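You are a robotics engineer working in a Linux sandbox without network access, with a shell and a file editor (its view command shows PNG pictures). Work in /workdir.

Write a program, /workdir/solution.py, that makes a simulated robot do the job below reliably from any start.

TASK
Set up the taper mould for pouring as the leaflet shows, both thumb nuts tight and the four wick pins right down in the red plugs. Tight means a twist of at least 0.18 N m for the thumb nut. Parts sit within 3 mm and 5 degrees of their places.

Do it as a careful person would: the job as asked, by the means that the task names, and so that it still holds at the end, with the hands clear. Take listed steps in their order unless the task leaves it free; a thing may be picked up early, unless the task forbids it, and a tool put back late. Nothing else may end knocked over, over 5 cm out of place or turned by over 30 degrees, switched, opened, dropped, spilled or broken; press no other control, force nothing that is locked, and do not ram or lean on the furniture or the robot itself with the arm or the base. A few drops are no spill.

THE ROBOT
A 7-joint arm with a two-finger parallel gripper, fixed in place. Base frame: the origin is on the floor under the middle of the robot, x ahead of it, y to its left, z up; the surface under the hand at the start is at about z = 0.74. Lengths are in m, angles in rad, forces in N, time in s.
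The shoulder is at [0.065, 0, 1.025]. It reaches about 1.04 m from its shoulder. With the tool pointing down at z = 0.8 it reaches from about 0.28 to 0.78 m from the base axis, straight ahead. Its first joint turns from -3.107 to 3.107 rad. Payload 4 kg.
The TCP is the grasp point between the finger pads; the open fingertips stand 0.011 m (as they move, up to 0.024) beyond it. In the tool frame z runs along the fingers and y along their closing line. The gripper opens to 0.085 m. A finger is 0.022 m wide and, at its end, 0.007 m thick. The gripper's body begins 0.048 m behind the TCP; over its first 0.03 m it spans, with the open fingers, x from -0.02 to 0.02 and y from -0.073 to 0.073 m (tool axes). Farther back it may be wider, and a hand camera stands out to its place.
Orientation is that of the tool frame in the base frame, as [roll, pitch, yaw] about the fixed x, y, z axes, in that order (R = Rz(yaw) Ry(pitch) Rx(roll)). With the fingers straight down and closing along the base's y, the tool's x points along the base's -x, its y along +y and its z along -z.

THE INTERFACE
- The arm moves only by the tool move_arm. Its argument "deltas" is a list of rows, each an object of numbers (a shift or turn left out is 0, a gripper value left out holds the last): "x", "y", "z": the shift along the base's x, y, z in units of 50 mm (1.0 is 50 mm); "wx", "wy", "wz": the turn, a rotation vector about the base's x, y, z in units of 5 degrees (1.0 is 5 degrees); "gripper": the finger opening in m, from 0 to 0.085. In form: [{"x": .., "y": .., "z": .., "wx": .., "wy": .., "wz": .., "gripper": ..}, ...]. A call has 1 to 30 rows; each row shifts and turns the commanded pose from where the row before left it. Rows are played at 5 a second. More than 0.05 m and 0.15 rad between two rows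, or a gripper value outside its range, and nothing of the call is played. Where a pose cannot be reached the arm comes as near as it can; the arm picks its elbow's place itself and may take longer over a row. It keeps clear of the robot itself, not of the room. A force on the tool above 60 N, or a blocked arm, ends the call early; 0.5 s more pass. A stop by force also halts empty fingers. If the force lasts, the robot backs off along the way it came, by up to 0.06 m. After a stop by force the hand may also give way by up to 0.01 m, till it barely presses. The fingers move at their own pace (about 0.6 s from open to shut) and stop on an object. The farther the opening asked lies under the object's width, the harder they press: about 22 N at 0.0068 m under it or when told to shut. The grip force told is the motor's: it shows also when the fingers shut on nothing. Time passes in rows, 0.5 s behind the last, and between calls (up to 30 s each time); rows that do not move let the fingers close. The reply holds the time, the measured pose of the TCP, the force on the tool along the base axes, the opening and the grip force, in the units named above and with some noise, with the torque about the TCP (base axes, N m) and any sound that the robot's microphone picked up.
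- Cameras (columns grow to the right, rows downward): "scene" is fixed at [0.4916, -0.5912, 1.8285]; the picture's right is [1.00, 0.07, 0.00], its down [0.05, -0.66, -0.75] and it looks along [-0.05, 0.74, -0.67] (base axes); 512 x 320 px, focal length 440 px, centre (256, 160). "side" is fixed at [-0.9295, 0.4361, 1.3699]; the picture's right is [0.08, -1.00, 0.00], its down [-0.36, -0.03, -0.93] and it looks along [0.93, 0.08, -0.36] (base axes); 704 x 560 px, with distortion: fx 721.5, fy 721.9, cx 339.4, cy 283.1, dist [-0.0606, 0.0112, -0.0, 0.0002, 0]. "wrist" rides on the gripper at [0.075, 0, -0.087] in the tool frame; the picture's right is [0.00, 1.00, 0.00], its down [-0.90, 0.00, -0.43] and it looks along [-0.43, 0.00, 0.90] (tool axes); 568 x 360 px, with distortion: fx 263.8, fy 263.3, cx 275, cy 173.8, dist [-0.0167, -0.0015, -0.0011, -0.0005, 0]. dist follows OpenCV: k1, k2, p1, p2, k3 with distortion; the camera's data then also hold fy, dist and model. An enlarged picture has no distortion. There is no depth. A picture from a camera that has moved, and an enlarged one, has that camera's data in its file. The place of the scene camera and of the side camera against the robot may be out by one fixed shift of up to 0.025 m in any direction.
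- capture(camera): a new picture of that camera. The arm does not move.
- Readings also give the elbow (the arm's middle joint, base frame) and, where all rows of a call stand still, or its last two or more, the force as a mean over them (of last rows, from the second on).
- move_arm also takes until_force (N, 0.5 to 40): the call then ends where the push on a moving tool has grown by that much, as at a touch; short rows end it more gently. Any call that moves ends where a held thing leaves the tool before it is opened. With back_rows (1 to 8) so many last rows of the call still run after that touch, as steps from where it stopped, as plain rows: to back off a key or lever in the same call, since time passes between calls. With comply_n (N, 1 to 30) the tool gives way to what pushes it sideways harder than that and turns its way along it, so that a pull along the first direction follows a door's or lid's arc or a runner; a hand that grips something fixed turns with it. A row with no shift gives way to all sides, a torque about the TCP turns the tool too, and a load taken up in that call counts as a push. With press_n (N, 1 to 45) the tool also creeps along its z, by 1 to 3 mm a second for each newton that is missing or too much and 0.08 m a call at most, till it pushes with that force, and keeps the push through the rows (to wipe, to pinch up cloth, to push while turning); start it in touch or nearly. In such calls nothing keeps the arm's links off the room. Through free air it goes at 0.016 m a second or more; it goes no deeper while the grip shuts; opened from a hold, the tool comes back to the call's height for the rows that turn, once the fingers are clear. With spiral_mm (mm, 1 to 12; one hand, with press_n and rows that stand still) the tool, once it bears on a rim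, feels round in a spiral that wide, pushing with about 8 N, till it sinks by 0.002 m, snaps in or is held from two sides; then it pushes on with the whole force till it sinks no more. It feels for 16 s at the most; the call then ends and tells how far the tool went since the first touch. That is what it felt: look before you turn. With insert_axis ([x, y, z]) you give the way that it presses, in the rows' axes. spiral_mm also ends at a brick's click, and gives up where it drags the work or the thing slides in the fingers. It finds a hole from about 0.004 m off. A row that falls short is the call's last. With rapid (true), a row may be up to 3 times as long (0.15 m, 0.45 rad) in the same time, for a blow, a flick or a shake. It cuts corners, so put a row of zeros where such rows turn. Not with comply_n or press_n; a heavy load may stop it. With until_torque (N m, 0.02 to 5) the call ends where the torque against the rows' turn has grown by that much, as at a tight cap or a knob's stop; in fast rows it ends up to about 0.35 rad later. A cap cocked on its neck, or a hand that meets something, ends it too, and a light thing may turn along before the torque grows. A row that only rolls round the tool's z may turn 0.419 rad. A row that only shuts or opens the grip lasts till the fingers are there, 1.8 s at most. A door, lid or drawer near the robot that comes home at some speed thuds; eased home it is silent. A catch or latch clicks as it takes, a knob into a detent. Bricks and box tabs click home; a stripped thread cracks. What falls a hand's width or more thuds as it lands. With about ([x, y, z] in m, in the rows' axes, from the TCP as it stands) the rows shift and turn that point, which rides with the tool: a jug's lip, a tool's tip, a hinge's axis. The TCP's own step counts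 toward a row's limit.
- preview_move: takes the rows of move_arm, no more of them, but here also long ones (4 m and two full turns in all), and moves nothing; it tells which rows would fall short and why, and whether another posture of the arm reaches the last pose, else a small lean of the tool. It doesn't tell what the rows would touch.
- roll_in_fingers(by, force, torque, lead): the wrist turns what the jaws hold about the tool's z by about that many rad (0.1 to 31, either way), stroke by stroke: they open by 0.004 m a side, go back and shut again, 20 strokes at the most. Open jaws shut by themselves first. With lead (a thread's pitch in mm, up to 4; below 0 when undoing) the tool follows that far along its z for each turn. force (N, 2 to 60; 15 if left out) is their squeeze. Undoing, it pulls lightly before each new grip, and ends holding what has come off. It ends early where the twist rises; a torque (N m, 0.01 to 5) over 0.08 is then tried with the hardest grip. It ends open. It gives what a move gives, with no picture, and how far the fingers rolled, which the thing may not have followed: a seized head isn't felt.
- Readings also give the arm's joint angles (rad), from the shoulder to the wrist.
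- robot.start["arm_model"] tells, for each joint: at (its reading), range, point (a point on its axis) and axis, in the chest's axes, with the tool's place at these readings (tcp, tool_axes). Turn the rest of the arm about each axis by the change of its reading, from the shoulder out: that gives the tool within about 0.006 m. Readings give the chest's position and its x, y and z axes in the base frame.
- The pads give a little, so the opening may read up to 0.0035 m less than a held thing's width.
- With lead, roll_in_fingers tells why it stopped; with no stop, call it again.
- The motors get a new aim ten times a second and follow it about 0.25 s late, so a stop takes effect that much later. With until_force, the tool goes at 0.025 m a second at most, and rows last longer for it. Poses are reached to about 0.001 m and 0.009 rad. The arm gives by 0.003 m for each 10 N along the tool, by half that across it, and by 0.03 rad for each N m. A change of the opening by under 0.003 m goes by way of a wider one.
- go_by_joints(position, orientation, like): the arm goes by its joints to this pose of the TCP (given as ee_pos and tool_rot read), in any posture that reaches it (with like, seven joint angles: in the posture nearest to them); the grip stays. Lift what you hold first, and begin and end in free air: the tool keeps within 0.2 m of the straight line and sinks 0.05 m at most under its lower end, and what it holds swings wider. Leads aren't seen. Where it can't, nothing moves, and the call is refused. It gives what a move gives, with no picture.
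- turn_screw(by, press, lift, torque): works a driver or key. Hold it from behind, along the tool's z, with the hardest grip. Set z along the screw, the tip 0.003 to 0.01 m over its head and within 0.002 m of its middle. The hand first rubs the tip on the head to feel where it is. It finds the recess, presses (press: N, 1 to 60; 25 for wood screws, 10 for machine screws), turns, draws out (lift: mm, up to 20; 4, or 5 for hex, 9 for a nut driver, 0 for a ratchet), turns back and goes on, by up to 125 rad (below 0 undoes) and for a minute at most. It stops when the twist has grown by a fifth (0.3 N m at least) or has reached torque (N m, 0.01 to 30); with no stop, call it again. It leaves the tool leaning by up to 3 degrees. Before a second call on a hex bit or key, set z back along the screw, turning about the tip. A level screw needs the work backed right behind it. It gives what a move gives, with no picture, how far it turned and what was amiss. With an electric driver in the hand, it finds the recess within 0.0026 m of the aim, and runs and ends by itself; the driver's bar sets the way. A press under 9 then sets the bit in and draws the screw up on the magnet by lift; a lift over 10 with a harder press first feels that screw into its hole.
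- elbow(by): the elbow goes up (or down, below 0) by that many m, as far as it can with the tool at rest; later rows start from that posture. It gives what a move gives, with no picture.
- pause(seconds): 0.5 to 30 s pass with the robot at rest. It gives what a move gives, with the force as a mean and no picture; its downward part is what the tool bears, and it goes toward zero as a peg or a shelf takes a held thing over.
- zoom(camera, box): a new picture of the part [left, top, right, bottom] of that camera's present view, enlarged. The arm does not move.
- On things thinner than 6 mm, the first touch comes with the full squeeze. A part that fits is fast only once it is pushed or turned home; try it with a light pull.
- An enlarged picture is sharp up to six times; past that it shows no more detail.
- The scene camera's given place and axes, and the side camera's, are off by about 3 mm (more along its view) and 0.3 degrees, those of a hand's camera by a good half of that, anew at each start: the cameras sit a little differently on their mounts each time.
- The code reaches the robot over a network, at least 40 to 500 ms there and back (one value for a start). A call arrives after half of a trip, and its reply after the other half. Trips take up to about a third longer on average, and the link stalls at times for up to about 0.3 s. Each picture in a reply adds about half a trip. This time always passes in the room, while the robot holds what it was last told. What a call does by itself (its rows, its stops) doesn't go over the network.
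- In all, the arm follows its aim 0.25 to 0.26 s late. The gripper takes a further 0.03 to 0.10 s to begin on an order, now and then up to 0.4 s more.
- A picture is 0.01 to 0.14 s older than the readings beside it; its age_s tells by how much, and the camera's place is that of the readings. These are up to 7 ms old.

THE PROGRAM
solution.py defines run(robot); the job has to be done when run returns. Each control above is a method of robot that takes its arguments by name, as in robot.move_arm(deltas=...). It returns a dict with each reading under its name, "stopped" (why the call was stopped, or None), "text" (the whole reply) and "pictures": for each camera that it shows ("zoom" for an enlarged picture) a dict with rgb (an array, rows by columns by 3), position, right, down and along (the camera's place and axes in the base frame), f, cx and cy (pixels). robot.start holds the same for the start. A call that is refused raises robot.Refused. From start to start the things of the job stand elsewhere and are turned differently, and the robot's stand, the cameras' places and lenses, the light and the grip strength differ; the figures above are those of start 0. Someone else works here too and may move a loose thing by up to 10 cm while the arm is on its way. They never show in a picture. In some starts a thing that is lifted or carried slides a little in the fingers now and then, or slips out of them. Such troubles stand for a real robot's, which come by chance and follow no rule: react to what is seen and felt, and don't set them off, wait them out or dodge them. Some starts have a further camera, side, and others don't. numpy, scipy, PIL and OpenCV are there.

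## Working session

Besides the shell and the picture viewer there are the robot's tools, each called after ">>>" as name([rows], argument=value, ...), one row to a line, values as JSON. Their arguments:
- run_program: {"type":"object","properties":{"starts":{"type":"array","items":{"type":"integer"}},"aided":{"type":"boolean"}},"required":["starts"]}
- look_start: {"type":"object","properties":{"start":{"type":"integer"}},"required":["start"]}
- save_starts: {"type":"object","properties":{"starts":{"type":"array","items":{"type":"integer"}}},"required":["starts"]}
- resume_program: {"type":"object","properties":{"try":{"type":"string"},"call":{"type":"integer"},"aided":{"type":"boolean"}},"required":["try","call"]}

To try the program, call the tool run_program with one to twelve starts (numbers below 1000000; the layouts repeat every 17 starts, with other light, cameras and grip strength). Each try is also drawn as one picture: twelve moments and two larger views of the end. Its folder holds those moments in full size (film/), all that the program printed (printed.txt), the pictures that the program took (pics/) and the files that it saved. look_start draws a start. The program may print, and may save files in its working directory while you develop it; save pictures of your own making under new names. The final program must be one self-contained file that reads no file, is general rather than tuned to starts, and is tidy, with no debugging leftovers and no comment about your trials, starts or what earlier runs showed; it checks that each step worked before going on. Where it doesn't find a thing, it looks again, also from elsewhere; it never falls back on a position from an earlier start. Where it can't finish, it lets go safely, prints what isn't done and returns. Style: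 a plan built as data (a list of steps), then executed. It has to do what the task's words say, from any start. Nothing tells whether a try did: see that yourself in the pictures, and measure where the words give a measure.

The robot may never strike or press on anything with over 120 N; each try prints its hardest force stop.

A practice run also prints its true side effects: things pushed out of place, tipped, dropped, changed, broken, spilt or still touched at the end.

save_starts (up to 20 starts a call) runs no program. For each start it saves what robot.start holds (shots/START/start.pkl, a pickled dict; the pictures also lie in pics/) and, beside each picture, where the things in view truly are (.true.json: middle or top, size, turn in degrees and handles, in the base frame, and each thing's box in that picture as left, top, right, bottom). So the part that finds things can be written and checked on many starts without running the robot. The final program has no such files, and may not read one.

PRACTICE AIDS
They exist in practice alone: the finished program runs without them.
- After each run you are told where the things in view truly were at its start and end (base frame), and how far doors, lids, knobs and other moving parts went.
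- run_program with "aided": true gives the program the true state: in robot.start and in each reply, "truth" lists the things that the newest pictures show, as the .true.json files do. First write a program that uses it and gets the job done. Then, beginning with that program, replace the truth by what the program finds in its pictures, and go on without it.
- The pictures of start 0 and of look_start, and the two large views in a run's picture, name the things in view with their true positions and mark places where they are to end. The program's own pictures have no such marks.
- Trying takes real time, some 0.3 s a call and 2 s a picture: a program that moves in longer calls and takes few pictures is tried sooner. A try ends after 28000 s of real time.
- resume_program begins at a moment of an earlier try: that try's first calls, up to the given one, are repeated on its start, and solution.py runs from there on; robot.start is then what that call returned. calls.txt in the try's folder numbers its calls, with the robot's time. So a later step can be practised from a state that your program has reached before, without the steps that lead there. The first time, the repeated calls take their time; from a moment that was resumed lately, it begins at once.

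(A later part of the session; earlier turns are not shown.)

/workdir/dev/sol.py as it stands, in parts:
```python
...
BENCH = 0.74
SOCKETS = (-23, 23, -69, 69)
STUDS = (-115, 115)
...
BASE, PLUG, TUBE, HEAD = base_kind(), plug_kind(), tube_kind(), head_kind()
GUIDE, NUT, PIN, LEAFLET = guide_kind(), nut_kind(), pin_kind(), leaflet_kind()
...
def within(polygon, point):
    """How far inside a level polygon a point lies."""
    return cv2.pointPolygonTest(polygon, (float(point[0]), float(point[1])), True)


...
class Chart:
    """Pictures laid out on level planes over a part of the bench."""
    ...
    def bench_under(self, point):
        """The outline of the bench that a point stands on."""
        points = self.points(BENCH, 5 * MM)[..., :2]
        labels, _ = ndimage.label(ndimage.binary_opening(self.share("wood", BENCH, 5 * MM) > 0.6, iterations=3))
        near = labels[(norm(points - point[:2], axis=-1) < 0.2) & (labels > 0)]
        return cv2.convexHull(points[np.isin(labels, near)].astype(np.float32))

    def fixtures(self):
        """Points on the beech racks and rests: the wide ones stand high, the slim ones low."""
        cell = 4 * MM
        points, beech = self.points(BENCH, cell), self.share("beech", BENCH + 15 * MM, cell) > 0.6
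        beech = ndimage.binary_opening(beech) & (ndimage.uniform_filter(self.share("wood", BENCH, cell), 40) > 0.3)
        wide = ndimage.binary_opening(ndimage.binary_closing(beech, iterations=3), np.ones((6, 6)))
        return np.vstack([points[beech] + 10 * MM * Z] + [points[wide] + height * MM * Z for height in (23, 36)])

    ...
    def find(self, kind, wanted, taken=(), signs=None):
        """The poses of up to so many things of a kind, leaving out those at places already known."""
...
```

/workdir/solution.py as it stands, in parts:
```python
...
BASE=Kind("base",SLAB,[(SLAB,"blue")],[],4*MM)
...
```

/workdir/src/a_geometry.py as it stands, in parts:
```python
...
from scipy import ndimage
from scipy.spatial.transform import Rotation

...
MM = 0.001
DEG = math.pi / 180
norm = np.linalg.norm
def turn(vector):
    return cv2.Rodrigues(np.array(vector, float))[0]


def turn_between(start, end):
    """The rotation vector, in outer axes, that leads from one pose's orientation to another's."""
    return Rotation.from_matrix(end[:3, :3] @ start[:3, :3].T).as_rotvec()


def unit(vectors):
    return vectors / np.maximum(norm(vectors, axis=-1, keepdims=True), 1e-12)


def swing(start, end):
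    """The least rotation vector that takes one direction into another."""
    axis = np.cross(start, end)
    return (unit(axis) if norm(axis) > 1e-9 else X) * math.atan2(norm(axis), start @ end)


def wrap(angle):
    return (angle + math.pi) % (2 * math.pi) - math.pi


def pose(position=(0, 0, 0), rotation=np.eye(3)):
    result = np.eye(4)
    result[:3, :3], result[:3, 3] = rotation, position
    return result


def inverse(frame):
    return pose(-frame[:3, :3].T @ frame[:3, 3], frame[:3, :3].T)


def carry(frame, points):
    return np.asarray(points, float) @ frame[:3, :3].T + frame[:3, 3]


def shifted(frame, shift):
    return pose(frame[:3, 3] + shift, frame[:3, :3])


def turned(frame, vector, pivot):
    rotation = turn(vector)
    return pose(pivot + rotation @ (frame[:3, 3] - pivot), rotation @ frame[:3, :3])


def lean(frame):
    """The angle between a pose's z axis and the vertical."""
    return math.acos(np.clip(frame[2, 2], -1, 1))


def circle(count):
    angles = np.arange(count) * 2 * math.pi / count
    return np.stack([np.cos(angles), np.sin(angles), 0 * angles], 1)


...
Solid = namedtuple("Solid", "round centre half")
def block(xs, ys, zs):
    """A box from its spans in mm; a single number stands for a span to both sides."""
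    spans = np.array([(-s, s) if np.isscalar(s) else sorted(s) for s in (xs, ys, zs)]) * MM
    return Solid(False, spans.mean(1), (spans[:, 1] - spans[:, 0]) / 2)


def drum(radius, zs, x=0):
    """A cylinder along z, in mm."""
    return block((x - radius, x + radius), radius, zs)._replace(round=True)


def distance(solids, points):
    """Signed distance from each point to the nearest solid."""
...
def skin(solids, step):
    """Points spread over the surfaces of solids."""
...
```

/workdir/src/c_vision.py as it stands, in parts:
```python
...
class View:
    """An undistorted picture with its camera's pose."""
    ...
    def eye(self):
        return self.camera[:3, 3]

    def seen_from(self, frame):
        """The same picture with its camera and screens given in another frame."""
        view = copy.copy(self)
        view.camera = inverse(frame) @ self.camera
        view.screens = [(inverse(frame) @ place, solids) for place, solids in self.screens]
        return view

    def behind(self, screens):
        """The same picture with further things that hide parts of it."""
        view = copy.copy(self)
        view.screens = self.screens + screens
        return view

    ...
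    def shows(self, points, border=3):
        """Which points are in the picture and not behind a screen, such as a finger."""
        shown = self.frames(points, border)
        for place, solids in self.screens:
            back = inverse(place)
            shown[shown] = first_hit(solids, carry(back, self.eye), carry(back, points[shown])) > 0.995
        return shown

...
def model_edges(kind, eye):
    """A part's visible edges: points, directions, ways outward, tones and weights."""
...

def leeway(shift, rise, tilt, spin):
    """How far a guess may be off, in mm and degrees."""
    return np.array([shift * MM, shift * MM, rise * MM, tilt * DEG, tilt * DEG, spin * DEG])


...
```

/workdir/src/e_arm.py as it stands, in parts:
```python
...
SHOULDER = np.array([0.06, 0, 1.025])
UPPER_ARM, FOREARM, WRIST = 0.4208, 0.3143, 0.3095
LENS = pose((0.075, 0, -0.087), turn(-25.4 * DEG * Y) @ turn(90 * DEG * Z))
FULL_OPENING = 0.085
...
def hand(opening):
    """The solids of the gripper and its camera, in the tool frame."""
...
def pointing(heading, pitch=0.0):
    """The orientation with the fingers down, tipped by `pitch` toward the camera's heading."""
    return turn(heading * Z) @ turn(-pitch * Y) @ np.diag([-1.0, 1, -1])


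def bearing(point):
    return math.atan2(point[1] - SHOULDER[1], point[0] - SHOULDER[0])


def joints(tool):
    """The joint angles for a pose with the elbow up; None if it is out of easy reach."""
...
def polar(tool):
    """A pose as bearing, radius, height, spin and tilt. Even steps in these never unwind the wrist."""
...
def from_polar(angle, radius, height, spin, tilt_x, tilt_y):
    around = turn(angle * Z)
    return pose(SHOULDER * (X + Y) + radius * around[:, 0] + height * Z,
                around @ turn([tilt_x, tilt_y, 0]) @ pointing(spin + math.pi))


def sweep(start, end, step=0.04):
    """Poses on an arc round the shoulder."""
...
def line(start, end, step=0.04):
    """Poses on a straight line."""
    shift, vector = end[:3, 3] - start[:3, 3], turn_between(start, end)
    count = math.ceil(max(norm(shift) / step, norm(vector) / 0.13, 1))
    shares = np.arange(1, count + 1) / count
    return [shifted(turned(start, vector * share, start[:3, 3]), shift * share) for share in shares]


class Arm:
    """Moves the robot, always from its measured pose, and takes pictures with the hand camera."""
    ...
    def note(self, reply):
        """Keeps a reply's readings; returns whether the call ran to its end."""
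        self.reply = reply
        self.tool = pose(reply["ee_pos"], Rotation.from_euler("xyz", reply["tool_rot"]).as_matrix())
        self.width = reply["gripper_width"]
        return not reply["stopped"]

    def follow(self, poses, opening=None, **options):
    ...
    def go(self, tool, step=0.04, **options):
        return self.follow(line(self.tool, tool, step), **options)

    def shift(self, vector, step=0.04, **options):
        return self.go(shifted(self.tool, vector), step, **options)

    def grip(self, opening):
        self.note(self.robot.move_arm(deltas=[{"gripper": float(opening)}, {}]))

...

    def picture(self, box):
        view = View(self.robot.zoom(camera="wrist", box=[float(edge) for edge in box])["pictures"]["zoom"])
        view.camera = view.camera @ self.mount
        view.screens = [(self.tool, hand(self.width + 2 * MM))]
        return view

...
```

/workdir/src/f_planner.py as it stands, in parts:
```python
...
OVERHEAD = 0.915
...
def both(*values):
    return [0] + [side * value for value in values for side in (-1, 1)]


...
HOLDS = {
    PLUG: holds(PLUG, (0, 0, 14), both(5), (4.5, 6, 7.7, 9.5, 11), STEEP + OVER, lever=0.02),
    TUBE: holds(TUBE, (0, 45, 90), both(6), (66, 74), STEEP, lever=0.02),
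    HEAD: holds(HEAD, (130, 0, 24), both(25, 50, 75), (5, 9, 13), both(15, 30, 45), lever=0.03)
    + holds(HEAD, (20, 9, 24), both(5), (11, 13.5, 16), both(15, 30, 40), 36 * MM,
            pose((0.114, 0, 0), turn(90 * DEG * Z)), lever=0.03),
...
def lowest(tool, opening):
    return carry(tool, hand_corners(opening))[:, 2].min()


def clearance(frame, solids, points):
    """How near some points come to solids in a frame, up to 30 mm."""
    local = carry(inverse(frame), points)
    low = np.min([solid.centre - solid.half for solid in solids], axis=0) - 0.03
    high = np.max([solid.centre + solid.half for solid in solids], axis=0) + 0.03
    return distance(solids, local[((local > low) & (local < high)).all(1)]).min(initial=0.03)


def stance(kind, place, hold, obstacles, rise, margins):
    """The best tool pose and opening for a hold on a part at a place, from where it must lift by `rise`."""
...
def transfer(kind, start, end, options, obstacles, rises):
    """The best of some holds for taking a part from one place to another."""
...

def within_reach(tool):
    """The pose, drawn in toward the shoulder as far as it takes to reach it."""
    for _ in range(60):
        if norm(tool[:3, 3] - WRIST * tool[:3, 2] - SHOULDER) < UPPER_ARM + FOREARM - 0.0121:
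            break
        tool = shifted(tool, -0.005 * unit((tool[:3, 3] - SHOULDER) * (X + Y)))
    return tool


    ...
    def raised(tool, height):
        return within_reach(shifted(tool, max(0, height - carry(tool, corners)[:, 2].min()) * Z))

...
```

```bash
cd /workdir; cat > src/g_scene.py <<'E'
# ---------------------------------------------------------------------------------------------------
# What is known of the bench
# ---------------------------------------------------------------------------------------------------

# A seat gives, in mm, where a part goes along the base, and how high its foot stands when it is home
# and when it first meets what holds it.
Seat = namedtuple("Seat", "kind x foot entry")
MOVABLE = (HEAD, GUIDE, PLUG, NUT, TUBE, PIN)
LEAFLET_SCREEN = [block(218, (-6, 315), (-2, 14))]
COLUMN = skin([drum(90, (740, 1100), 40)], 0.02)


@dataclass(eq=False)
class Thing:
    kind: Kind
    place: np.ndarray

    @property
    def middle(self):
        return carry(self.place, self.kind.middle)

    @property
    def corners(self):
        return carry(self.place, self.kind.corners)


def level(place):
    return pose((*place[:2, 3], BENCH), turn(math.atan2(place[1, 0], place[0, 0]) * Z))


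def locate(thing, views, spread, reach):
    """Fits a thing anew, taking it as level, and as on the bench, where it nearly is."""
    kind = thing.kind
    place, quality = fit(kind, thing.place, views, spread, reach)
    if quality > 0.4 and abs(place[2, 2]) > math.cos(6 * DEG):
        place = turned(place, swing(place[:3, 2], np.sign(place[2, 2]) * Z), carry(place, kind.middle))
        gap = carry(place, kind.corners)[:, 2].min() - BENCH
        grounded = gap < 3.5 * MM and kind is not PIN
        tilt = 2 if kind is PIN else 0.02
        place, quality = fit(kind, shifted(place, -gap * grounded * Z), views,
                             leeway(2, 0.01 if grounded else 1, tilt, 1), 1.5 * MM)
    return place, quality


class Scene:
    """The base, the parts that sit in it, the parts that lie loose, and what else is in the way."""

    def __init__(self, base):
        self.base = Thing(BASE, base)
        self.seated, self.loose = {}, []
        self.leaflet = self.outline = None
        self.fixtures, self.spots, self.room = np.zeros((0, 3)), np.zeros((0, 3)), np.zeros(0)

    def place_of(self, seat):
        return self.base.place @ pose(np.array([seat.x, 0, seat.foot]) * MM)

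    def move_base(self, place):
        change = place @ inverse(self.base.place)
        for thing in [self.base, *self.seated.values()]:
            thing.place = change @ thing.place

    def things(self, but=None):
        return [thing for thing in (self.base, *self.seated.values(), *self.loose) if thing is not but]

    def missing(self, kind):
        return kind.count - sum(thing.kind is kind for thing in self.things())

    def obstacles(self, but=None):
        """Points on everything that the hand must keep off."""
        points = [COLUMN, self.fixtures] + [carry(thing.place, thing.kind.skin) for thing in self.things(but)]
        if self.leaflet is not None:
            wall = skin([block(900, (200, 200), (0, 600))], 0.025)
            points += [carry(self.leaflet, LEAFLET.skin), carry(level(self.leaflet), wall)]
        return np.vstack(points)

    def screened(self, views, thing=None):
        """The views with the leaflet, and what stands round a thing, marked as in the way."""
        screens = [(self.leaflet, LEAFLET_SCREEN)] if self.leaflet is not None else []
        if thing is not None:
            screens += [(other.place, other.kind.solids) for other in self.things(thing)
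                        if distance(other.kind.solids, carry(inverse(other.place), thing.corners)).min() < 0.12]
        return [view.behind(screens) for view in views]

    def confirm(self, views):
        """Drops the loose things that are not where the views should show them; tells if all were."""
        count = len(self.loose)
        for thing in list(self.loose):
            mine = self.screened(views, thing)
            if max(visible(thing.kind, thing.place, view) for view in mine) > 0.6:
                if fit(thing.kind, thing.place, mine, leeway(3, 2, 2, 2), 4 * MM)[1] < 0.35:
                    self.loose.remove(thing)
        return len(self.loose) == count

    def take_stock(self, views, centre, radius):
        """Looks for everything that is missing in views of a part of the bench."""
        if self.outline is None:
            self.outline = Chart(views, centre, radius).bench_under(self.base.middle)
        if self.leaflet is None:
            self.leaflet = next(iter(Chart(views, centre, radius, self.outline).find(LEAFLET, 1)), None)
        self.confirm(views)
        chart = Chart(self.screened(views), centre, radius, self.outline)
        for kind in filter(self.missing, MOVABLE):
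            known = [thing.place for thing in self.things() if thing.kind is kind]
            self.loose += [Thing(kind, place) for place in chart.find(kind, self.missing(kind), known)]
        return chart


E
cat > src/h_job.py <<'E'
# ---------------------------------------------------------------------------------------------------
# The job
# ---------------------------------------------------------------------------------------------------

WORKSPACE = ((0.35, 0.2), 0.75)
BEARINGS = np.arange(-57, 118, 13.4) * DEG
TIGHT = 0.27


class Setback(Exception):
    """Something went wrong that another look and another go may mend."""


class Unfinished(Exception):
    """The job cannot be taken further."""


def facing(target, heading, pitch, away):
    """The tool pose from which the camera has a target in the clear part of its picture."""
    rotation = pointing(heading, pitch)
    return pose(target - away * rotation @ turn(-12 * DEG * Y) @ Z - rotation @ LENS[:3, 3], rotation)


def station(angle, radius=0.5, height=1.24):
    """A tool pose for looking down on a slice of the bench."""
    return facing(from_polar(angle, radius, height, 0, 0, 0)[:3, 3], angle + 90 * DEG, -12 * DEG, 0)


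class Job:
    def __init__(self, robot):
        self.arm = Arm(robot)
        self.scene = None
        self.held = None
        self.hold = None
        self.base_views = []
        self.done = set()

    # Moving about

    def load(self):
        """The solids of the hand and of what it holds, in the tool frame."""
        solids = hand(round(self.arm.width + 2 * MM, 3))
        if self.held is None:
            return solids
        low, high = self.held.corners.min(0), self.held.corners.max(0)
        return solids + [Solid(False, (low + high) / 2, (high - low) / 2)]

    def overhead(self, tool):
        return raised(tool, skin(self.load(), 0.05), OVERHEAD)

    def check_grip(self):
        if self.held is not None and not -5 * MM < self.arm.width - self.hold.width < 2.5 * MM:
            name, self.held = self.held.kind.name, None
            raise Setback(f"the {name} is not in the fingers")

    def travel(self, tool, opening=None):
        """Goes over everything to a pose in free air."""
        for _ in range(3):
            path = way(self.arm.tool, tool, self.load(), self.scene.obstacles(), 0.03 if self.held else 0.045)
            self.arm.follow(path, opening)
            self.check_grip()
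            if self.arm.near(tool, 6 * MM):
                return
            if self.held is None:
                self.arm.untangle()
        raise Setback("the arm did not get there")

    def lower(self, tool, step=0.02):
        """Goes straight to a pose, ready to stop at a touch."""
        self.arm.go(tool, step, until_force=6)
        self.check_grip()
        if not self.arm.near(tool, 5 * MM):
            raise Setback("the hand met something on its way down")

    def rise(self, height):
        for lifted in (height, height / 2, height / 4):
            if joints(shifted(self.arm.tool, lifted * Z)):
                break
        self.arm.shift(lifted * Z, 0.015)
        self.check_grip()

    # Looking

    def survey(self, angles, radius=0.5, height=1.24):
        """Pictures of the bench from stations on an arc round the shoulder."""
        arm, views = self.arm, []
        here = bearing(arm.tool[:3, 3])
        for angle in angles if abs(here - angles[0]) < abs(here - angles[-1]) else angles[::-1]:
            tool = station(angle, radius, height)
            if self.scene is not None and not views:
                self.travel(tool, FULL_OPENING)
            elif not arm.follow(sweep(arm.tool, tool), FULL_OPENING) or not arm.near(tool, 0.01):
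                arm.untangle()
                arm.follow(sweep(arm.tool, tool))
            views += [arm.picture(np.multiply(box, np.tile(arm.size, 2)))
                      for box in ((0.035, 0, 0.635, 0.6), (0.265, 0, 0.865, 0.6))]
        return views

    def views_of_base(self, place):
        """Pictures of the base from all sides and from close by."""
        centre, views = carry(place, (0, 0, 0.018)), []
        outward = bearing(centre)
        for heading, pitch in ((60, 17), (134, -40), (226, 17), (300, -40)):
            tool = facing(centre, outward + heading * DEG, pitch * DEG, 0.36)
            if joints(tool) and clearance(tool, self.load(), self.scene.obstacles()) > 0.025:
                self.travel(tool)
                views.append(self.arm.picture_of(carry(place, BASE.corners)))
        return views

    def begin(self):
        """Finds the base, learns from it how the camera sits, and finds everything else."""
        arm = self.arm
        arm.shift(max(0, 1.14 - arm.tool[2, 3]) * Z)
        arm.untangle()
        views = []
        for angles, radius in ((BEARINGS, 0.5), (BEARINGS + 7 * DEG, 0.42)):
            views += self.survey(angles, radius)
            found = Chart(views, *WORKSPACE).find(BASE, 1)
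            if found:
                break
        else:
            raise Unfinished("the base is not to be seen")
        self.scene = scene = Scene(level(found[0]))
        scene.outline = Chart(views, *WORKSPACE).bench_under(scene.base.middle)
        scene.leaflet = next(iter(Chart(views, *WORKSPACE, scene.outline).find(LEAFLET, 1)), None)
        near = self.views_of_base(scene.base.place)
        for side in (90, -90):
            rotation = scene.base.place[:3, :3] @ pointing(side * DEG)
            tool = pose(carry(scene.base.place, (0, 0, 0.2)) - 0.04 * rotation[:, 0], rotation)
            if joints(tool) and clearance(tool, self.load(), scene.obstacles()) > 0.025:
                self.travel(tool)
                near.append(arm.picture_of(scene.base.corners, 0.05))
        arm.mount, place, quality = calibrate(BASE, scene.base.place, scene.screened(near))
        for view in views + near:
            view.camera = view.camera @ arm.mount
        scene.move_base(place)
        self.base_views = near
        scene.leaflet = None
        chart = scene.take_stock(views, *WORKSPACE)
        scene.fixtures, (scene.spots, scene.room) = chart.fixtures(), chart.clearings()
        self.search()

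    def search(self, point=None):
        """Looks for missing things: round a point first, then all over the bench, then from elsewhere."""
        rounds = [(BEARINGS, 0.5, 1.24, WORKSPACE), (BEARINGS + 7 * DEG, 0.58, 1.2, WORKSPACE)]
        if point is not None:
            rounds.insert(0, (bearing(point) + np.arange(-2, 3) * 13 * DEG, 0.5, 1.24, (point, 0.3)))
        for angles, radius, height, area in rounds:
            if any(map(self.scene.missing, MOVABLE)):
                self.scene.take_stock(self.survey(angles, radius, height), *area)

    def check_base(self):
        """Makes sure that the base stands where it did, and measures it anew if not."""
        scene = self.scene
        view = self.picture_of(scene.base.corners)
        place, quality = fit(BASE, scene.base.place, scene.screened([view], scene.base), leeway(4, 0.01, 0.01, 2), 6 * MM)
        if quality > 0.5 and norm(carry(place, BASE.corners) - scene.base.corners, axis=1).max() < 2 * MM:
            return
        raise Setback("the base has moved")

    def picture_of(self, points, margin=0.15):
        view = self.arm.picture_of(points, margin)
        return view.behind([(self.arm.tool @ self.held.place, self.held.kind.solids)] if self.held else [])

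    def look_in_hand(self):
        """Measures how the held part sits in the fingers."""
        arm, held = self.arm, self.held
        view = arm.picture_of(carry(arm.tool, held.corners), 0.3)
        spread = np.array([3 * MM, 0.5 * MM, 3 * MM, 1 * DEG, 4 * DEG, 1 * DEG])
        place, quality = fit(held.kind, held.place, [view.seen_from(arm.tool)], spread, 4 * MM)
        if quality < 0.45:
            raise Setback(f"the {held.kind.name} has shifted in the fingers")
        held.place = place

    # Handling

    def choose(self, seat):
        """The loose part that is best taken to a seat, with the way to hold it."""
        kind, scene = seat.kind, self.scene
        things = [thing for thing in scene.loose if thing.kind is kind]
        if not things:
            raise Unfinished(f"no further {kind.name} is to be seen")
        options = [(self.to_seat(thing, seat), thing) for thing in things]
        return min(options, key=lambda option: option[0].cost)

    def to_seat(self, thing, seat, but=None):
        kind, obstacles = seat.kind, self.scene.obstacles(but or thing)
        rises = (0.04, (seat.entry - seat.foot + 10) * MM)
        route = functools.partial(transfer, kind, thing.place, self.scene.place_of(seat), obstacles=obstacles, rises=rises)
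        best = route([hold for hold in HOLDS[kind] if hold.square])
        return route(HOLDS[kind]) if best.cost > 3 and kind in (GUIDE, PIN) else best

    def clearings(self, thing, place):
        """Poses on free parts of the bench for a part that is turned like `place`, the roomiest first."""
        scene, kind = self.scene, thing.kind
        obstacles = scene.obstacles(thing)
        nearest = cKDTree(obstacles[:, :2])
        options = []
        for spot, angle in itertools.product(scene.spots, np.arange(0, 1 if kind.round else 180, 15) * DEG):
            rest = pose(spot, turn((angle + bearing(spot)) * Z)) @ place
            corners = carry(rest, kind.corners)
            radius = norm((spot - SHOULDER)[:2])
            if 0.3 < radius < 0.66:
                room = min(nearest.query(corners[:, :2])[0].min(), 2 * min(within(scene.outline, c) for c in corners[::5]))
                if room > 0.012:
                    options.append((min(room, 0.08) - 0.05 * norm(spot - thing.middle), rest))
        return [rest for _, rest in sorted(options, key=lambda option: -option[0])]

    def stage(self, thing, seat):
        """Sets a part down on a clearing, upright or a quarter turn nearer to it, for a better grip."""
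        kind, obstacles = thing.kind, self.scene.obstacles(thing)
        upright = kind.reversible or lean(thing.place) < 115 * DEG
        rest = np.eye(4) if upright else pose(kind.width / 2 * Z, turn(90 * DEG * (Y if kind.round else X)))
        for place in self.clearings(thing, rest)[:60:4]:
            if not upright or self.to_seat(Thing(kind, place), seat, thing).hold:
                move = transfer(kind, thing.place, place, HOLDS[kind], obstacles, (0.04, 0.04))
                if move.hold:
                    self.take(thing, move)
                    self.set_down(move.drop.tool @ inverse(move.hold.tool))
                    return True
        return False

    def take(self, thing, move):
        """Looks at a part from overhead and from close by, grips it and lifts it."""
        arm, scene, kind = self.arm, self.scene, thing.kind
        hold, opening = move.hold, move.pick.opening
        thing.place = move.pick.tool @ inverse(hold.tool)
        self.travel(self.overhead(shifted(move.pick.tool, 0.04 * Z)), opening)
        if not scene.confirm([arm.picture(np.multiply((0.15, 0, 0.85, 0.7), np.tile(arm.size, 2)))]):
            raise Setback("something has been moved")
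        views = []
        for clear in (0.025, None):
            views.append(arm.picture_of(thing.corners, 0.4 if kind.round else 0.1))
            place, quality = locate(thing, scene.screened(views, thing), leeway(4, 3, 3, 3), 6 * MM if clear else 3 * MM)
            if quality < 0.45:
                scene.loose.remove(thing)
                raise Setback(f"the {kind.name} is not as it was seen")
            thing.place = place
            tool = place @ hold.tool
            if clear:
                self.lower(shifted(tool, (thing.corners[:, 2].max() + clear - lowest(tool, opening)) * Z))
        tool = shifted(tool, max(0, BENCH + 1.2 * MM - lowest(tool, hold.width)) * Z)
        self.lower(tool, 0.01)
        arm.settle(tool, 0.7 * MM)
        arm.grip(0)
        scene.loose.remove(thing)
        self.held, self.hold = Thing(kind, inverse(arm.tool) @ thing.place), hold
        self.check_grip()
        self.rise(0.04)

    def let_go(self):
        """Opens the fingers and draws the hand back; returns the part where it was left."""
        thing = Thing(self.held.kind, self.arm.tool @ self.held.place)
        self.arm.grip(self.hold.width + 8 * MM)
        self.held = None
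        self.rise(0.045)
        return thing

    def set_down(self, place):
        self.travel(self.overhead(place @ inverse(self.held.place)))
        self.look_in_hand()
        tool = place @ inverse(self.held.place)
        self.lower(shifted(tool, 8 * MM * Z))
        self.arm.go(shifted(tool, -3 * MM * Z), 2 * MM, until_force=4)
        self.check_grip()
        self.scene.loose.append(self.let_go())

    def set_in(self, seat, place):
        """Brings the held part over its seat, and lowers it in by feel."""
        arm, kind = self.arm, seat.kind
        above = self.overhead(place @ inverse(self.held.place))
        sides = [shifted(above, side * 0.07 * place[:3, 1]) for side in ((0,) if kind.round else (-1, 1))]
        self.travel(min(sides, key=lambda tool: norm(tool[:2, 3] - SHOULDER[:2])))
        self.check_base()
        self.look_in_hand()
        depth = (seat.entry - seat.foot) * MM
        self.travel(self.overhead(place @ inverse(self.held.place)))
        self.lower(shifted(place, (depth + 8 * MM) * Z) @ inverse(self.held.place))

        def left():
            self.check_grip()
            return (arm.tool @ self.held.place)[2, 3] - place[2, 3]

        for _ in range(3):
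            self.look_in_hand()
            if kind is PIN:
                place = self.hole_for(seat, place)
            tool = place @ inverse(self.held.place)
            arm.settle(shifted(tool, (depth + 3 * MM) * Z), 0.3 * MM, self.held.corners)
            arm.go(shifted(tool, -3 * MM * Z), 2.5 * MM, until_force=5)
            if left() > 2 * MM and kind is not PIN:
                arm.feel_in()
            if left() < 2 * MM:
                return
            arm.shift((depth + 8 * MM - left()) * Z, 0.01)
        raise Setback(f"the {kind.name} does not go in")

    def hole_for(self, seat, place):
        """A pin's place, moved under its hole as the guide shows it from here."""
        guide = next(thing for thing in self.scene.seated.values() if thing.kind is GUIDE)
        hole = np.array([seat.x, 0, 8]) * MM
        view = self.picture_of(carry(guide.place, hole + circle(8) * 0.03))
        seen, quality = fit(GUIDE, guide.place, self.scene.screened([view], guide), leeway(1.5, 0.01, 0.01, 0.2), 2.5 * MM)
        return shifted(place, (carry(seen, hole) - place[:3, 3]) * (X + Y)) if quality > 0.5 else place

    def check_seat(self, seat):
        thing, wanted = self.scene.seated[seat], self.scene.place_of(seat)
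        view = self.arm.picture_of(thing.corners, 0.3 if seat.kind.round else 0.05)
        place, quality = fit(seat.kind, thing.place, self.scene.screened([view], thing), leeway(1, 3, 2, 0.5), 3 * MM)
        return quality > 0.4 and norm(place[:3, 3] - wanted[:3, 3]) < 3 * MM

    # The steps

    def place(self, seat):
        move, thing = self.choose(seat)
        for _ in range(3):
            if move.hold is None and any(self.stage(each, seat) for each in list(self.scene.loose) if each.kind is seat.kind):
                move, thing = self.choose(seat)
        if move.hold is None:
            raise Unfinished(f"no {seat.kind.name} can be gripped")
        self.take(thing, move)
        place = move.drop.tool @ inverse(move.hold.tool)
        self.set_in(seat, place)
        self.let_go()
        self.scene.seated[seat] = Thing(seat.kind, place)
        self.check_seat(seat)

    def tighten(self, seat):
        arm, nut = self.arm, self.scene.seated[seat]
        hold = max((hold for hold in HOLDS[NUT] if hold.square), key=lambda hold: hold.tool[2, 3])
        opening = hold.width + 12 * MM
        tool = stance(NUT, nut.place, hold, self.scene.obstacles(nut), 0.02, (6 * MM,)).tool
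        self.travel(shifted(tool, 0.03 * Z), opening)
        self.lower(tool, 0.01)
        for _ in range(5):
            arm.settle(pose((*tool[:2, 3], arm.tool[2, 3]), tool[:3, :3]), 0.4 * MM)
            if arm.roll(TIGHT):
                break
        nut.place = shifted(nut.place, -5.5 * MM * Z)
        self.rise(0.045)
        self.check_seat(seat)
        self.rise(0.1)
        arm.untangle()

    def recover(self):
        """Gets the hand free and empty, and takes stock."""
        point = self.arm.tool[:3, 3]
        self.rise(0.05)
        if self.held is not None:
            raise Unfinished("held")
        self.search(point)


Step = namedtuple("Step", "words action seat")
PLAN = [
    *(Step(f"plug {k} in its socket", Job.place, Seat(PLUG, x, 12, 18)) for k, x in enumerate(SOCKETS, 1)),
    *(Step(f"tube {k} on its plug", Job.place, Seat(TUBE, x, 26, 36)) for k, x in enumerate(SOCKETS, 1)),
    Step("pouring head on the tubes", Job.place, Seat(HEAD, 0, 110, 154)),
    Step("pin guide on the head", Job.place, Seat(GUIDE, 0, 134, 154)),
    *(Step(f"thumb nut {k} {words}", action, Seat(NUT, x, 147.5, 154)) for k, x in enumerate(STUDS, 1)
      for words, action in (("on its stud", Job.place), ("tight", Job.tighten))),
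    *(Step(f"wick pin {k} down in its plug", Job.place, Seat(PIN, x, 25, 142)) for k, x in enumerate(SOCKETS, 1)),
]


def run(robot):
    job = Job(robot)
    try:
        job.begin()
        for _ in range(len(PLAN) + 6):
            step = next((step for step in PLAN if step not in job.done), None)
            if step is None:
                break
            try:
                step.action(job, step.seat)
                job.done.add(step)
            except Setback as setback:
                print(f"{step.words}: {setback}")
                job.recover()
    except (Unfinished, Setback) as reason:
        print(f"Stopping: {reason}")
    for step in PLAN:
        if step not in job.done:
            print(f"Not done: {step.words}")
E
python3 - <<'E'
import re
p='/workdir/src/a_geometry.py'; s=open(p).read()
s=s.replace("from scipy.spatial.transform","from scipy.spatial import cKDTree\nfrom scipy.spatial.transform"); open(p,'w').write(s)
p='/workdir/src/c_vision.py'; s=open(p).read()
s=s.replace('''def leeway(''','''def visible(kind, place, view):
    """The share of a part's edges that a picture would show."""
    points, *_, weights = model_edges(kind, carry(inverse(place), view.eye))
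    return weights[view.shows(carry(place, points))].sum() / max(weights.sum(), 1)


def leeway('''); open(p,'w').write(s)
p='/workdir/src/e_arm.py'; s=open(p).read()
old=s[s.index("    def grip(self"):s.index("    def picture(self")]
new='''    def miss(self, tool, points=((0, 0, 0),)):
        """How far some points that ride with the tool are from where a pose would have them."""
        return carry(tool, points) - carry(self.tool, points)

    def near(self, tool, tolerance):
        return norm(self.miss(tool, np.eye(3) * 0.05), axis=1).max() < tolerance

    def settle(self, tool, tolerance, points=((0, 0, 0),)):
        """Corrects the pose till the points are within a tolerance across, and near in height."""
        for _ in range(6):
            if norm(self.miss(tool, points) * (1, 1, 0.4), axis=1).max() < tolerance:
                break
            self.go(tool, 0.01, until_force=6)

    def grip(self, opening):
        self.note(self.robot.move_arm(deltas=[{"gripper": float(opening)}, {}]))

    def feel_in(self):
        """Presses down and feels round for the way in."""
        self.note(self.robot.move_arm(deltas=[{}] * 5, press_n=12, spiral_mm=2.5, insert_axis=[0, 0, -1]))

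    def roll(self, twist):
        """Screws a nut on; returns whether it took the twist."""
        self.note(self.robot.roll_in_fingers(by=31, force=15, torque=twist, lead=1))
        return "torque asked for" in (self.reply["stopped"] or "")

    def untangle(self):
        """In free air, brings the elbow back over the line from the shoulder to the wrist."""
        angles = self.reply["joint angles"]
        angle, radius, height, *_ = polar(self.tool)
        if abs(angles[2]) < 0.6 and abs(wrap(angles[0] - angle)) < 0.8 and abs(angles[6]) < 2.6:
            return
        tools = [from_polar(angle, out, height, spin, 0, 0) for out in (radius, 0.45) for spin in both(1.2, 2.2)]
        for tool in sorted(filter(joints, tools), key=lambda tool: abs(joints(tool)[6] - angles[6])):
            orientation = Rotation.from_matrix(tool[:3, :3]).as_euler("xyz")
            try:
                self.note(self.robot.go_by_joints(position=tool[:3, 3].tolist(), orientation=orientation.tolist(),
                                                  like=joints(tool)))
                return
            except self.robot.Refused:
                continue

'''
s=s.replace(old,new); open(p,'w').write(s)
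p='/workdir/src/f_planner.py'; s=open(p).read()
old=s[s.index("def within_reach"):]
new='''def raised(tool, corners, height):
    """The pose lifted till some corners on the tool are above a height, and drawn in till it is in reach."""
    tool = shifted(tool, max(0, height - carry(tool, corners)[:, 2].min()) * Z)
    for _ in range(60):
        if norm(tool[:3, 3] - WRIST * tool[:3, 2] - SHOULDER) < UPPER_ARM + FOREARM - 0.0121:
            break
        tool = shifted(tool, -0.005 * unit((tool[:3, 3] - SHOULDER) * (X + Y)))
    return tool


def way(start, end, solids, obstacles, step):
    """Poses that lead up from one pose, across over everything, and down to another."""
    corners, tall = skin(solids, 0.05), obstacles[obstacles[:, 2] > OVERHEAD - 0.01]
    best = (-math.inf, None)
    for height, radius in itertools.product(np.arange(OVERHEAD, 1.05, 0.03), (math.inf, 0.45)):
        stops = [raised(tool, corners, height) for tool in (start, end)]
        stops[1:1] = [from_polar(*np.minimum(polar(tool), [9, radius, 9, 9, 9, 9])) for tool in stops]
        across = [raised(tool, corners, height) for a, b in zip(stops, stops[1:]) for tool in sweep(a, b, step)]
        room = min(clearance(tool, solids, tall) for tool in across)
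        if room > best[0] + 1 * MM:
            best = (room, line(start, stops[0], step) + across + line(stops[-1], end, step))
        if room > 0.025:
            break
    return best[1]


'''
s=s.replace(old,new); open(p,'w').write(s)
E
cat > dev/trace.py <<'E'


# ---- development only ----
import pickle as _pk, time as _tm, traceback as _tb
np.set_printoptions(precision=1,suppress=True,linewidth=200,sign=' ',floatmode='fixed')
_F=open('trace.txt','w'); _N=[0]; _T={}; _FITS=[]; _Q=[0]; _JOB=[None]
def _log(*a): print(*a,file=_F,flush=True)
_NAMES={'base':'mould base','plug':'tip plug','tube':'mould tube','head':'pouring head','guide':'pin guide','pin':'wick pin','nut':'thumb nut'}
class _Proxy:
    def __init__(s,r): s._r=r; s.start=r.start; s.Refused=r.Refused; _T['t']=r.start.get('truth',[])
    def __getattr__(s,name):
        def call(**k):
            try: r=getattr(s._r,name)(**k)
            except s.Refused as e: _log('   REFUSED',name,str(e)[:150]); raise
            _N[0]+=1
            if r.get('truth'): _T['t']=r['truth']
            if name=='zoom': r['pictures']['zoom']['n']=_N[0]
            else:
                o={a:b for a,b in k.items() if a not in('deltas','position','orientation','like','insert_axis')}
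                snd=[l for l in r['text'].split('\n') if 'sound' in l or 'hear' in l or 'first touch' in l or 'rolled' in l]
                _log('   #%d t%.0f %s[%d] %s p'%(_N[0],r.get('clock',0),name[:4],len(k.get('deltas',[])),o or ''),np.array(r['ee_pos'])*1e3,'F',np.array(r['wrist_force']),'w%.1f'%(r['gripper_width']*1e3),'j3 %.1f j7 %.1f'%(r['joint angles'][2],r['joint angles'][6]),(r['stopped'] or '')[:110],*snd)
            return r
        return call
_vi=View.__init__
def _vinit(s,p): _vi(s,p); s.n=p.get('n')
View.__init__=_vinit
def _wrap(cls,name,quiet=False):
    f=getattr(cls,name)
    def g(*a,**k):
        t=_tm.process_time()
        if not quiet: _log('>',name,*[(x.kind.name,x.x) for x in a if isinstance(x,Seat)],*[(x.kind.name,(x.middle*1e3).round().tolist(),round(lean(x.place)/DEG)) for x in a if isinstance(x,Thing)])
        _Q[0]+=quiet
        try: return f(*a,**k)
        except (Setback,Unfinished) as e:
            if not getattr(e,'told',0): _log('!!',type(e).__name__,e); e.told=1
            raise
        finally:
            _Q[0]-=quiet
            if _tm.process_time()-t>8 and name in('find','choose','clearings','stage'): _log('   cpu',name,'%.0f'%(_tm.process_time()-t))
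    setattr(cls,name,g)
for _n in 'begin search take set_in set_down stage let_go check_base look_in_hand hole_for check_seat recover choose clearings measure_base inspect'.split():
    if hasattr(Job,_n): _wrap(Job,_n)
_wrap(Chart,'find',True)
def _truth(kind,place):
    mid=carry(place,(kind.skin.max(0)+kind.skin.min(0))/2)
    c=[np.array(t['centre']) for t in _T['t'] if t['name']==_NAMES.get(kind.name)]
    return (mid-min(c,key=lambda x:norm(x-mid)))*1e3 if c else ''
_fit=fit
def fit(kind,guess,views,spread,reach):
    p,q=_fit(kind,guess,views,spread,reach)
    if not _Q[0]:
        inhand=p[2,3]<0.5; w=_JOB[0].arm.tool@p if inhand else p
        if not _Q[1] or q<0.5:
            _log('     fit',kind.name,'pics',[v.n for v in views][-3:],'q%.2f'%q,'d',(carry(p,kind.middle)-carry(guess,kind.middle))*1e3,'rot',turn_between(guess,p)/DEG,'foot%.1f'%((w[2,3]-BENCH)*1e3),'err',_truth(kind,w),'i%d'%len(_FITS))
            _FITS.append((kind.name,guess,p,spread,reach,[(v.n,v.camera,v.screens) for v in views]))
    return p,q
_Q.append(0)
_cf=Scene.confirm
def _confirm(s,v):
    _Q[1]=1
    try: return _cf(s,v)
    finally: _Q[1]=0
Scene.confirm=_confirm
_ts=Scene.take_stock
def _take_stock(s,*a):
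    r=_ts(s,*a); _log('   stock',[(k.name,s.missing(k)) for k in MOVABLE if s.missing(k)],'leaflet',s.leaflet is not None,[(t.kind.name,round(float(norm(_truth(t.kind,t.place)))) if len(_truth(t.kind,t.place)) else '',round(lean(t.place)/DEG)) for t in s.loose]); return r
Scene.take_stock=_take_stock
_cal=calibrate
def calibrate(kind,guess,views):
    m,p,q=_cal(kind,guess,views); _log('   calib',len(views),m[:3,3]*1e3,turn_between(np.eye(4),m)/DEG*10,'q%.2f'%q,'err',_truth(kind,p)); return m,p,q
_ji=Job.__init__
def _jinit(s,r): _ji(s,r); _JOB[0]=s
Job.__init__=_jinit
_run=run
def run(robot):
    t=_tm.time()
    try: _run(_Proxy(robot))
    except Exception: _log(_tb.format_exc()); print(_tb.format_exc()[-600:])
    finally:
        _pk.dump([(k,g,p,s,r,[(n,c,[(a,[tuple(x) for x in b]) for a,b in sc]) for n,c,sc in v]) for k,g,p,s,r,v in _FITS],open('fits.pkl','wb'))
        print('calls',_N[0],'real %.0f cpu %.0f'%(_tm.time()-t,_tm.process_time()))
E
cat > dev/build.sh <<'E'
#!/bin/bash
cd /workdir; if [ "$1" = final ]; then cat src/*.py > solution.py; else cat src/*.py dev/trace.py > solution.py; fi
python3 -m pyflakes solution.py 2>/dev/null | grep -v redefinition; python3 -c "import ast;ast.parse(open('/workdir/solution.py').read())"; wc -l solution.py
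E
chmod +x dev/build.sh; dev/build.sh
```

```text
1533 solution.py
```

>>> run_program(starts=[57,61], aided=true)

```text
start 57: the program ran to its end; ended at 685 s after 385 calls; force stops 0; side effects: none; picture: runs/014_start57/film.png
truly, at the start (base frame, m): mould base middle [0.478, -0.075, 0.817], turned 14.0 degrees; tip plug middle [0.51, 0.46, 0.752], turned 57.0 degrees; tip plug middle [0.337, 0.279, 0.752], turned -122.0 degrees; tip plug middle [0.581, 0.129, 0.752], turned -147.0 degrees; tip plug middle [0.525, 0.053, 0.752], turned -164.0 degrees; mould tube middle [0.764, 0.303, 0.785], turned 77.0 degrees; mould tube middle [0.345, 0.4, 0.785], turned -29.0 degrees; mould tube middle [0.477, 0.332, 0.785], turned 56.0 degrees; mould tube middle [0.437, 0.092, 0.785], turned -162.0 degrees; pouring head middle [0.641, 0.264, 0.752], turned -90.0 degrees; pin guide middle [0.646, -0.321, 0.756], turned -91.0 degrees; wick pin middle [0.558, -0.209, 0.812], turned -91.0 degrees; wick pin middle [0.557, -0.259, 0.812], turned -91.0 degrees; wick pin middle [0.553, -0.308, 0.812], turned -91.0 degrees; wick pin middle [0.552, -0.358, 0.812], turned -91.0 degrees; thumb nut middle [0.467, -0.254, 0.747], turned -89.0 degrees
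truly, at the end (base frame, m): mould base middle [0.478, -0.075, 0.817], turned 14.0 degrees; tip plug middle [0.456, -0.081, 0.764], turned -4.0 degrees; tip plug middle [0.411, -0.092, 0.764], turned 162.0 degrees; tip plug middle [0.546, -0.058, 0.764], turned 121.0 degrees; tip plug middle [0.501, -0.069, 0.764], turned -180.0 degrees; mould tube middle [0.545, -0.058, 0.811], turned 32.0 degrees; mould tube middle [0.456, -0.081, 0.811], turned -104.0 degrees; mould tube middle [0.411, -0.093, 0.811], turned -4.0 degrees; mould tube middle [0.502, -0.07, 0.811], turned 167.0 degrees; pouring head middle [0.479, -0.075, 0.862], turned -166.0 degrees; pin guide middle [0.646, -0.321, 0.756], turned -91.0 degrees; wick pin middle [0.558, -0.209, 0.812], turned -91.0 degrees; wick pin middle [0.557, -0.259, 0.812], turned -91.0 degrees; wick pin middle [0.553, -0.308, 0.812], turned -91.0 degrees; wick pin middle [0.552, -0.358, 0.812], turned -91.0 degrees; thumb nut middle [0.467, -0.254, 0.747], turned -89.0 degrees
Stopping: no further guide is to be seen
Not done: pin guide on the head
Not done: thumb nut 1 on its stud
Not done: thumb nut 1 tight
Not done: thumb nut 2 on its stud
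Not done: thumb nut 2 tight
Not done: wick pin 1 down in its plug
Not done: wick pin 2 down in its plug
Not done: wick pin 3 down in its plug
Not done: wick pin 4 down in its plug
calls 385 real 829 cpu 109

start 61: the program ran to its end; ended at 602 s after 290 calls; force stops 0; side effects: tm guide is still touched; picture: runs/014_start61/film.png
truly, at the start (base frame, m): mould base middle [0.45, -0.158, 0.817], turned -178.0 degrees; tip plug middle [0.473, 0.348, 0.752], turned 154.0 degrees; tip plug middle [0.495, 0.283, 0.752], turned -8.0 degrees; tip plug middle [0.427, 0.157, 0.752], turned -81.0 degrees; tip plug middle [0.438, 0.033, 0.752], turned -155.0 degrees; mould tube middle [0.53, 0.033, 0.785], turned -40.0 degrees; mould tube middle [0.349, -0.017, 0.785], turned 69.0 degrees; mould tube middle [0.623, 0.005, 0.785], turned -101.0 degrees; mould tube middle [0.709, 0.225, 0.785], turned -4.0 degrees; pouring head middle [0.627, 0.242, 0.752], turned -92.0 degrees; pin guide middle [0.651, -0.39, 0.756], turned -92.0 degrees; wick pin middle [0.539, -0.279, 0.812], turned -83.0 degrees; wick pin middle [0.545, -0.329, 0.812], turned -83.0 degrees; wick pin middle [0.549, -0.377, 0.812], turned -83.0 degrees; wick pin middle [0.554, -0.427, 0.812], turned -83.0 degrees; thumb nut middle [0.428, -0.293, 0.747], turned -75.0 degrees
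truly, at the end (base frame, m): mould base middle [0.45, -0.158, 0.817], turned -178.0 degrees; tip plug middle [0.426, -0.159, 0.764], turned 86.0 degrees; tip plug middle [0.472, -0.157, 0.764], turned -52.0 degrees; tip plug middle [0.519, -0.156, 0.764], turned -139.0 degrees; tip plug middle [0.381, -0.16, 0.764], turned 162.0 degrees; mould tube middle [0.38, -0.16, 0.811], turned -69.0 degrees; mould tube middle [0.519, -0.156, 0.811], turned 56.0 degrees; mould tube middle [0.472, -0.156, 0.811], turned -130.0 degrees; mould tube middle [0.426, -0.159, 0.811], turned -41.0 degrees; pouring head middle [0.45, -0.158, 0.862], turned -178.0 degrees; pin guide middle [0.448, -0.088, 0.972], turned 2.0 degrees; wick pin middle [0.539, -0.279, 0.812], turned -83.0 degrees; wick pin middle [0.545, -0.329, 0.812], turned -83.0 degrees; wick pin middle [0.549, -0.377, 0.812], turned -83.0 degrees; wick pin middle [0.554, -0.427, 0.812], turned -83.0 degrees; thumb nut middle [0.428, -0.293, 0.747], turned -75.0 degrees
pin guide on the head: the base has moved
Stopping: held
Not done: pin guide on the head
Not done: thumb nut 1 on its stud
Not done: thumb nut 1 tight
Not done: thumb nut 2 on its stud
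Not done: thumb nut 2 tight
Not done: wick pin 1 down in its plug
Not done: wick pin 2 down in its plug
Not done: wick pin 3 down in its plug
Not done: wick pin 4 down in its plug
calls 290 real 723 cpu 76
```

```bash
cd /workdir; f=runs/014_start57/trace.txt; wc -l $f; grep -n "calib\|stock\|cpu\|!!\|REFUSED" $f | cut -c1-330; awk '/> choose/{n++} n==1' $f | cut -c1-210
```

```text
393 runs/014_start57/trace.txt
26:   calib 5 [ 0.4 -0.1  2.0] [ 0.5  0.9 -2.3] q0.97 err [ 0.3  0.2  0.5]
27:   stock [('guide', 1)] leaflet True [('head', 2, 1), ('plug', 1, 0), ('plug', 2, 1), ('plug', 2, 1), ('plug', 2, 1), ('nut', 2, 0), ('nut', 79, 0), ('tube', 3, 1), ('tube', 3, 1), ('tube', 3, 1), ('tube', 2, 0), ('pin', 4, 1), ('pin', 3, 1), ('pin', 4, 1), ('pin', 3, 1)]
44:   stock [('guide', 1)] leaflet True [('head', 2, 1), ('plug', 1, 0), ('plug', 2, 1), ('plug', 2, 1), ('plug', 2, 1), ('nut', 2, 0), ('nut', 79, 0), ('tube', 3, 1), ('tube', 3, 1), ('tube', 3, 1), ('tube', 2, 0), ('pin', 4, 1), ('pin', 3, 1), ('pin', 4, 1), ('pin', 3, 1)]
59:   stock [('guide', 1)] leaflet True [('head', 2, 1), ('plug', 1, 0), ('plug', 2, 1), ('plug', 2, 1), ('plug', 2, 1), ('nut', 2, 0), ('nut', 79, 0), ('tube', 3, 1), ('tube', 3, 1), ('tube', 3, 1), ('tube', 2, 0), ('pin', 4, 1), ('pin', 3, 1), ('pin', 4, 1), ('pin', 3, 1)]
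393:!! Unfinished no further guide is to be seen
> choose ('plug', -23)
> take ('plug', [511.0, 460.0, 746.0], 0)
   #143 t224 move[30]  p [ 510.9  459.5  922.5] F [-0.8 -0.3  0.2] w47.3 j3 -1.1 j7 -0.4 
     fit plug pics [145] q0.93 d [-0.3 -0.5 -0.3] rot [-1.4  1.2  0.0] foot-1.2 err [ 0.3 -0.2 -1.3] i0
     fit plug pics [145] q0.99 d [ 0.3  0.2 -0.0] rot [-0.0 -0.0  0.0] foot-0.0 err [ 0.5 -0.1 -0.1] i1
   #146 t231 move[7] {'until_force': 6} p [ 510.3  460.6  811.5] F [-0.5  0.3  0.9] w47.3 j3 -1.1 j7 -0.5 
     fit plug pics [145, 147] q0.88 d [-0.2 -0.2 -0.3] rot [-0.5  0.5  0.0] foot-0.3 err [ 0.4 -0.2 -0.4] i2
     fit plug pics [145, 147] q0.90 d [ 0.1  0.1 -0.0] rot [-0.0 -0.0  0.0] foot-0.0 err [ 0.4 -0.2 -0.1] i3
   #148 t234 move[6] {'until_force': 6} p [ 509.8  459.8  769.1] F [-0.1 -0.4  0.7] w47.3 j3 -1.0 j7 -0.5 
   #149 t235 move[2] {'until_force': 6} p [ 510.7  460.7  770.0] F [-0.2  0.3 -0.2] w47.3 j3 -1.0 j7 -0.5 
   #150 t236 move[2] {'until_force': 6} p [ 510.2  459.7  770.4] F [ 0.8  0.9  0.3] w47.3 j3 -1.0 j7 -0.5 
   #151 t237 move[2]  p [ 510.1  459.6  770.3] F [-0.2 -0.6  0.6] w28.8 j3 -1.0 j7 -0.5 
   #152 t239 move[4]  p [ 510.6  459.1  811.1] F [ 0.1 -0.1  1.3] w28.8 j3 -1.1 j7 -0.5 
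> set_in ('plug', -23)
   #153 t245 move[30]  p [455.1 -80.5 944.9] F [-0.1 -0.1 -0.9] w28.8 j3 -1.2 j7 -0.7 
   #154 t247 move[3]  p [455.4 -80.4 944.9] F [ 0.0  0.0  0.2] w28.8 j3 -1.2 j7 -0.7 
> check_base
     fit base pics [155] q1.00 d [-0.1 -0.2  0.0] rot [ 0.0 -0.0  0.1] foot-0.2 err [ 0.2  0.0  0.5] i4
> look_in_hand
     fit plug pics [156] q0.94 d [-1.8  0.0  2.4] rot [ 0.0  0.7  0.0] foot172.2 err [-1.0 -0.1 -2.9] i5
   #157 t249 move[6]  p [457.8 -79.7 948.4] F [-0.7  0.1  0.0] w28.8 j3 -1.2 j7 -0.7 
   #158 t256 move[9] {'until_force': 6} p [457.6 -80.6 797.9] F [ 0.9 -0.4  0.1] w28.8 j3 -1.0 j7 -0.9 
> look_in_hand
     fit plug pics [159] q0.96 d [ 0.1  0.2 -0.3] rot [ 0.2 -0.1 -0.0] foot25.6 err [-2.1  0.5 -2.5] i6
   #160 t258 move[2] {'until_force': 6} p [457.7 -81.2 793.5] F [-0.4 -0.1 -0.6] w28.8 j3 -1.0 j7 -0.9 
   #161 t259 move[2] {'until_force': 6} p [458.2 -80.3 793.5] F [ 0.1  0.9 -0.5] w28.8 j3 -1.0 j7 -1.0 
   #162 t260 move[2] {'until_force': 6} p [457.3 -80.5 793.6] F [-0.3  0.2  0.0] w28.8 j3 -1.0 j7 -1.0 
   #163 t261 move[2] {'until_force': 6} p [457.4 -79.7 792.9] F [-1.0  0.0 -0.2] w28.8 j3 -1.0 j7 -1.0 
   #164 t262 move[2] {'until_force': 6} p [457.7 -81.3 792.9] F [ 0.1  0.0  0.2] w28.8 j3 -1.0 j7 -1.0 
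   #165 t263 move[2] {'until_force': 6} p [458.0 -80.4 792.9] F [ 0.2  0.6 -0.6] w28.8 j3 -1.0 j7 -1.0 
   #166 t264 move[6] {'until_force': 5} p [457.4 -79.8 786.8] F [ 0.3  0.1  0.3] w28.8 j3 -1.0 j7 -1.0 stopped in row 5: the force on the tool changed by as much as was asked; the commanded pose now lies on the
   #167 t282 move[5] {'press_n': 12, 'spiral_mm': 2.5} p [457.5 -80.7 782.0] F [-4.7  3.4  8.8] w28.8 j3 -0.9 j7 -0.9  the tool went since the first touch: [0.0, -0.0005, -0.0043]
> let_go
   #168 t284 move[2]  p [457.7 -80.3 782.1] F [-0.2 -0.1  0.4] w37.0 j3 -0.9 j7 -0.9 
   #169 t285 move[5]  p [458.8 -82.5 824.9] F [ 0.1  0.2  0.3] w37.0 j3 -1.0 j7 -0.8 
> check_seat ('plug', -23)
     fit plug pics [170] q0.99 d [ 0.7 -0.4 -0.3] rot [-1.1 -0.7 -0.0] foot11.5 err [ 0.6  0.2 -0.6] i7
```

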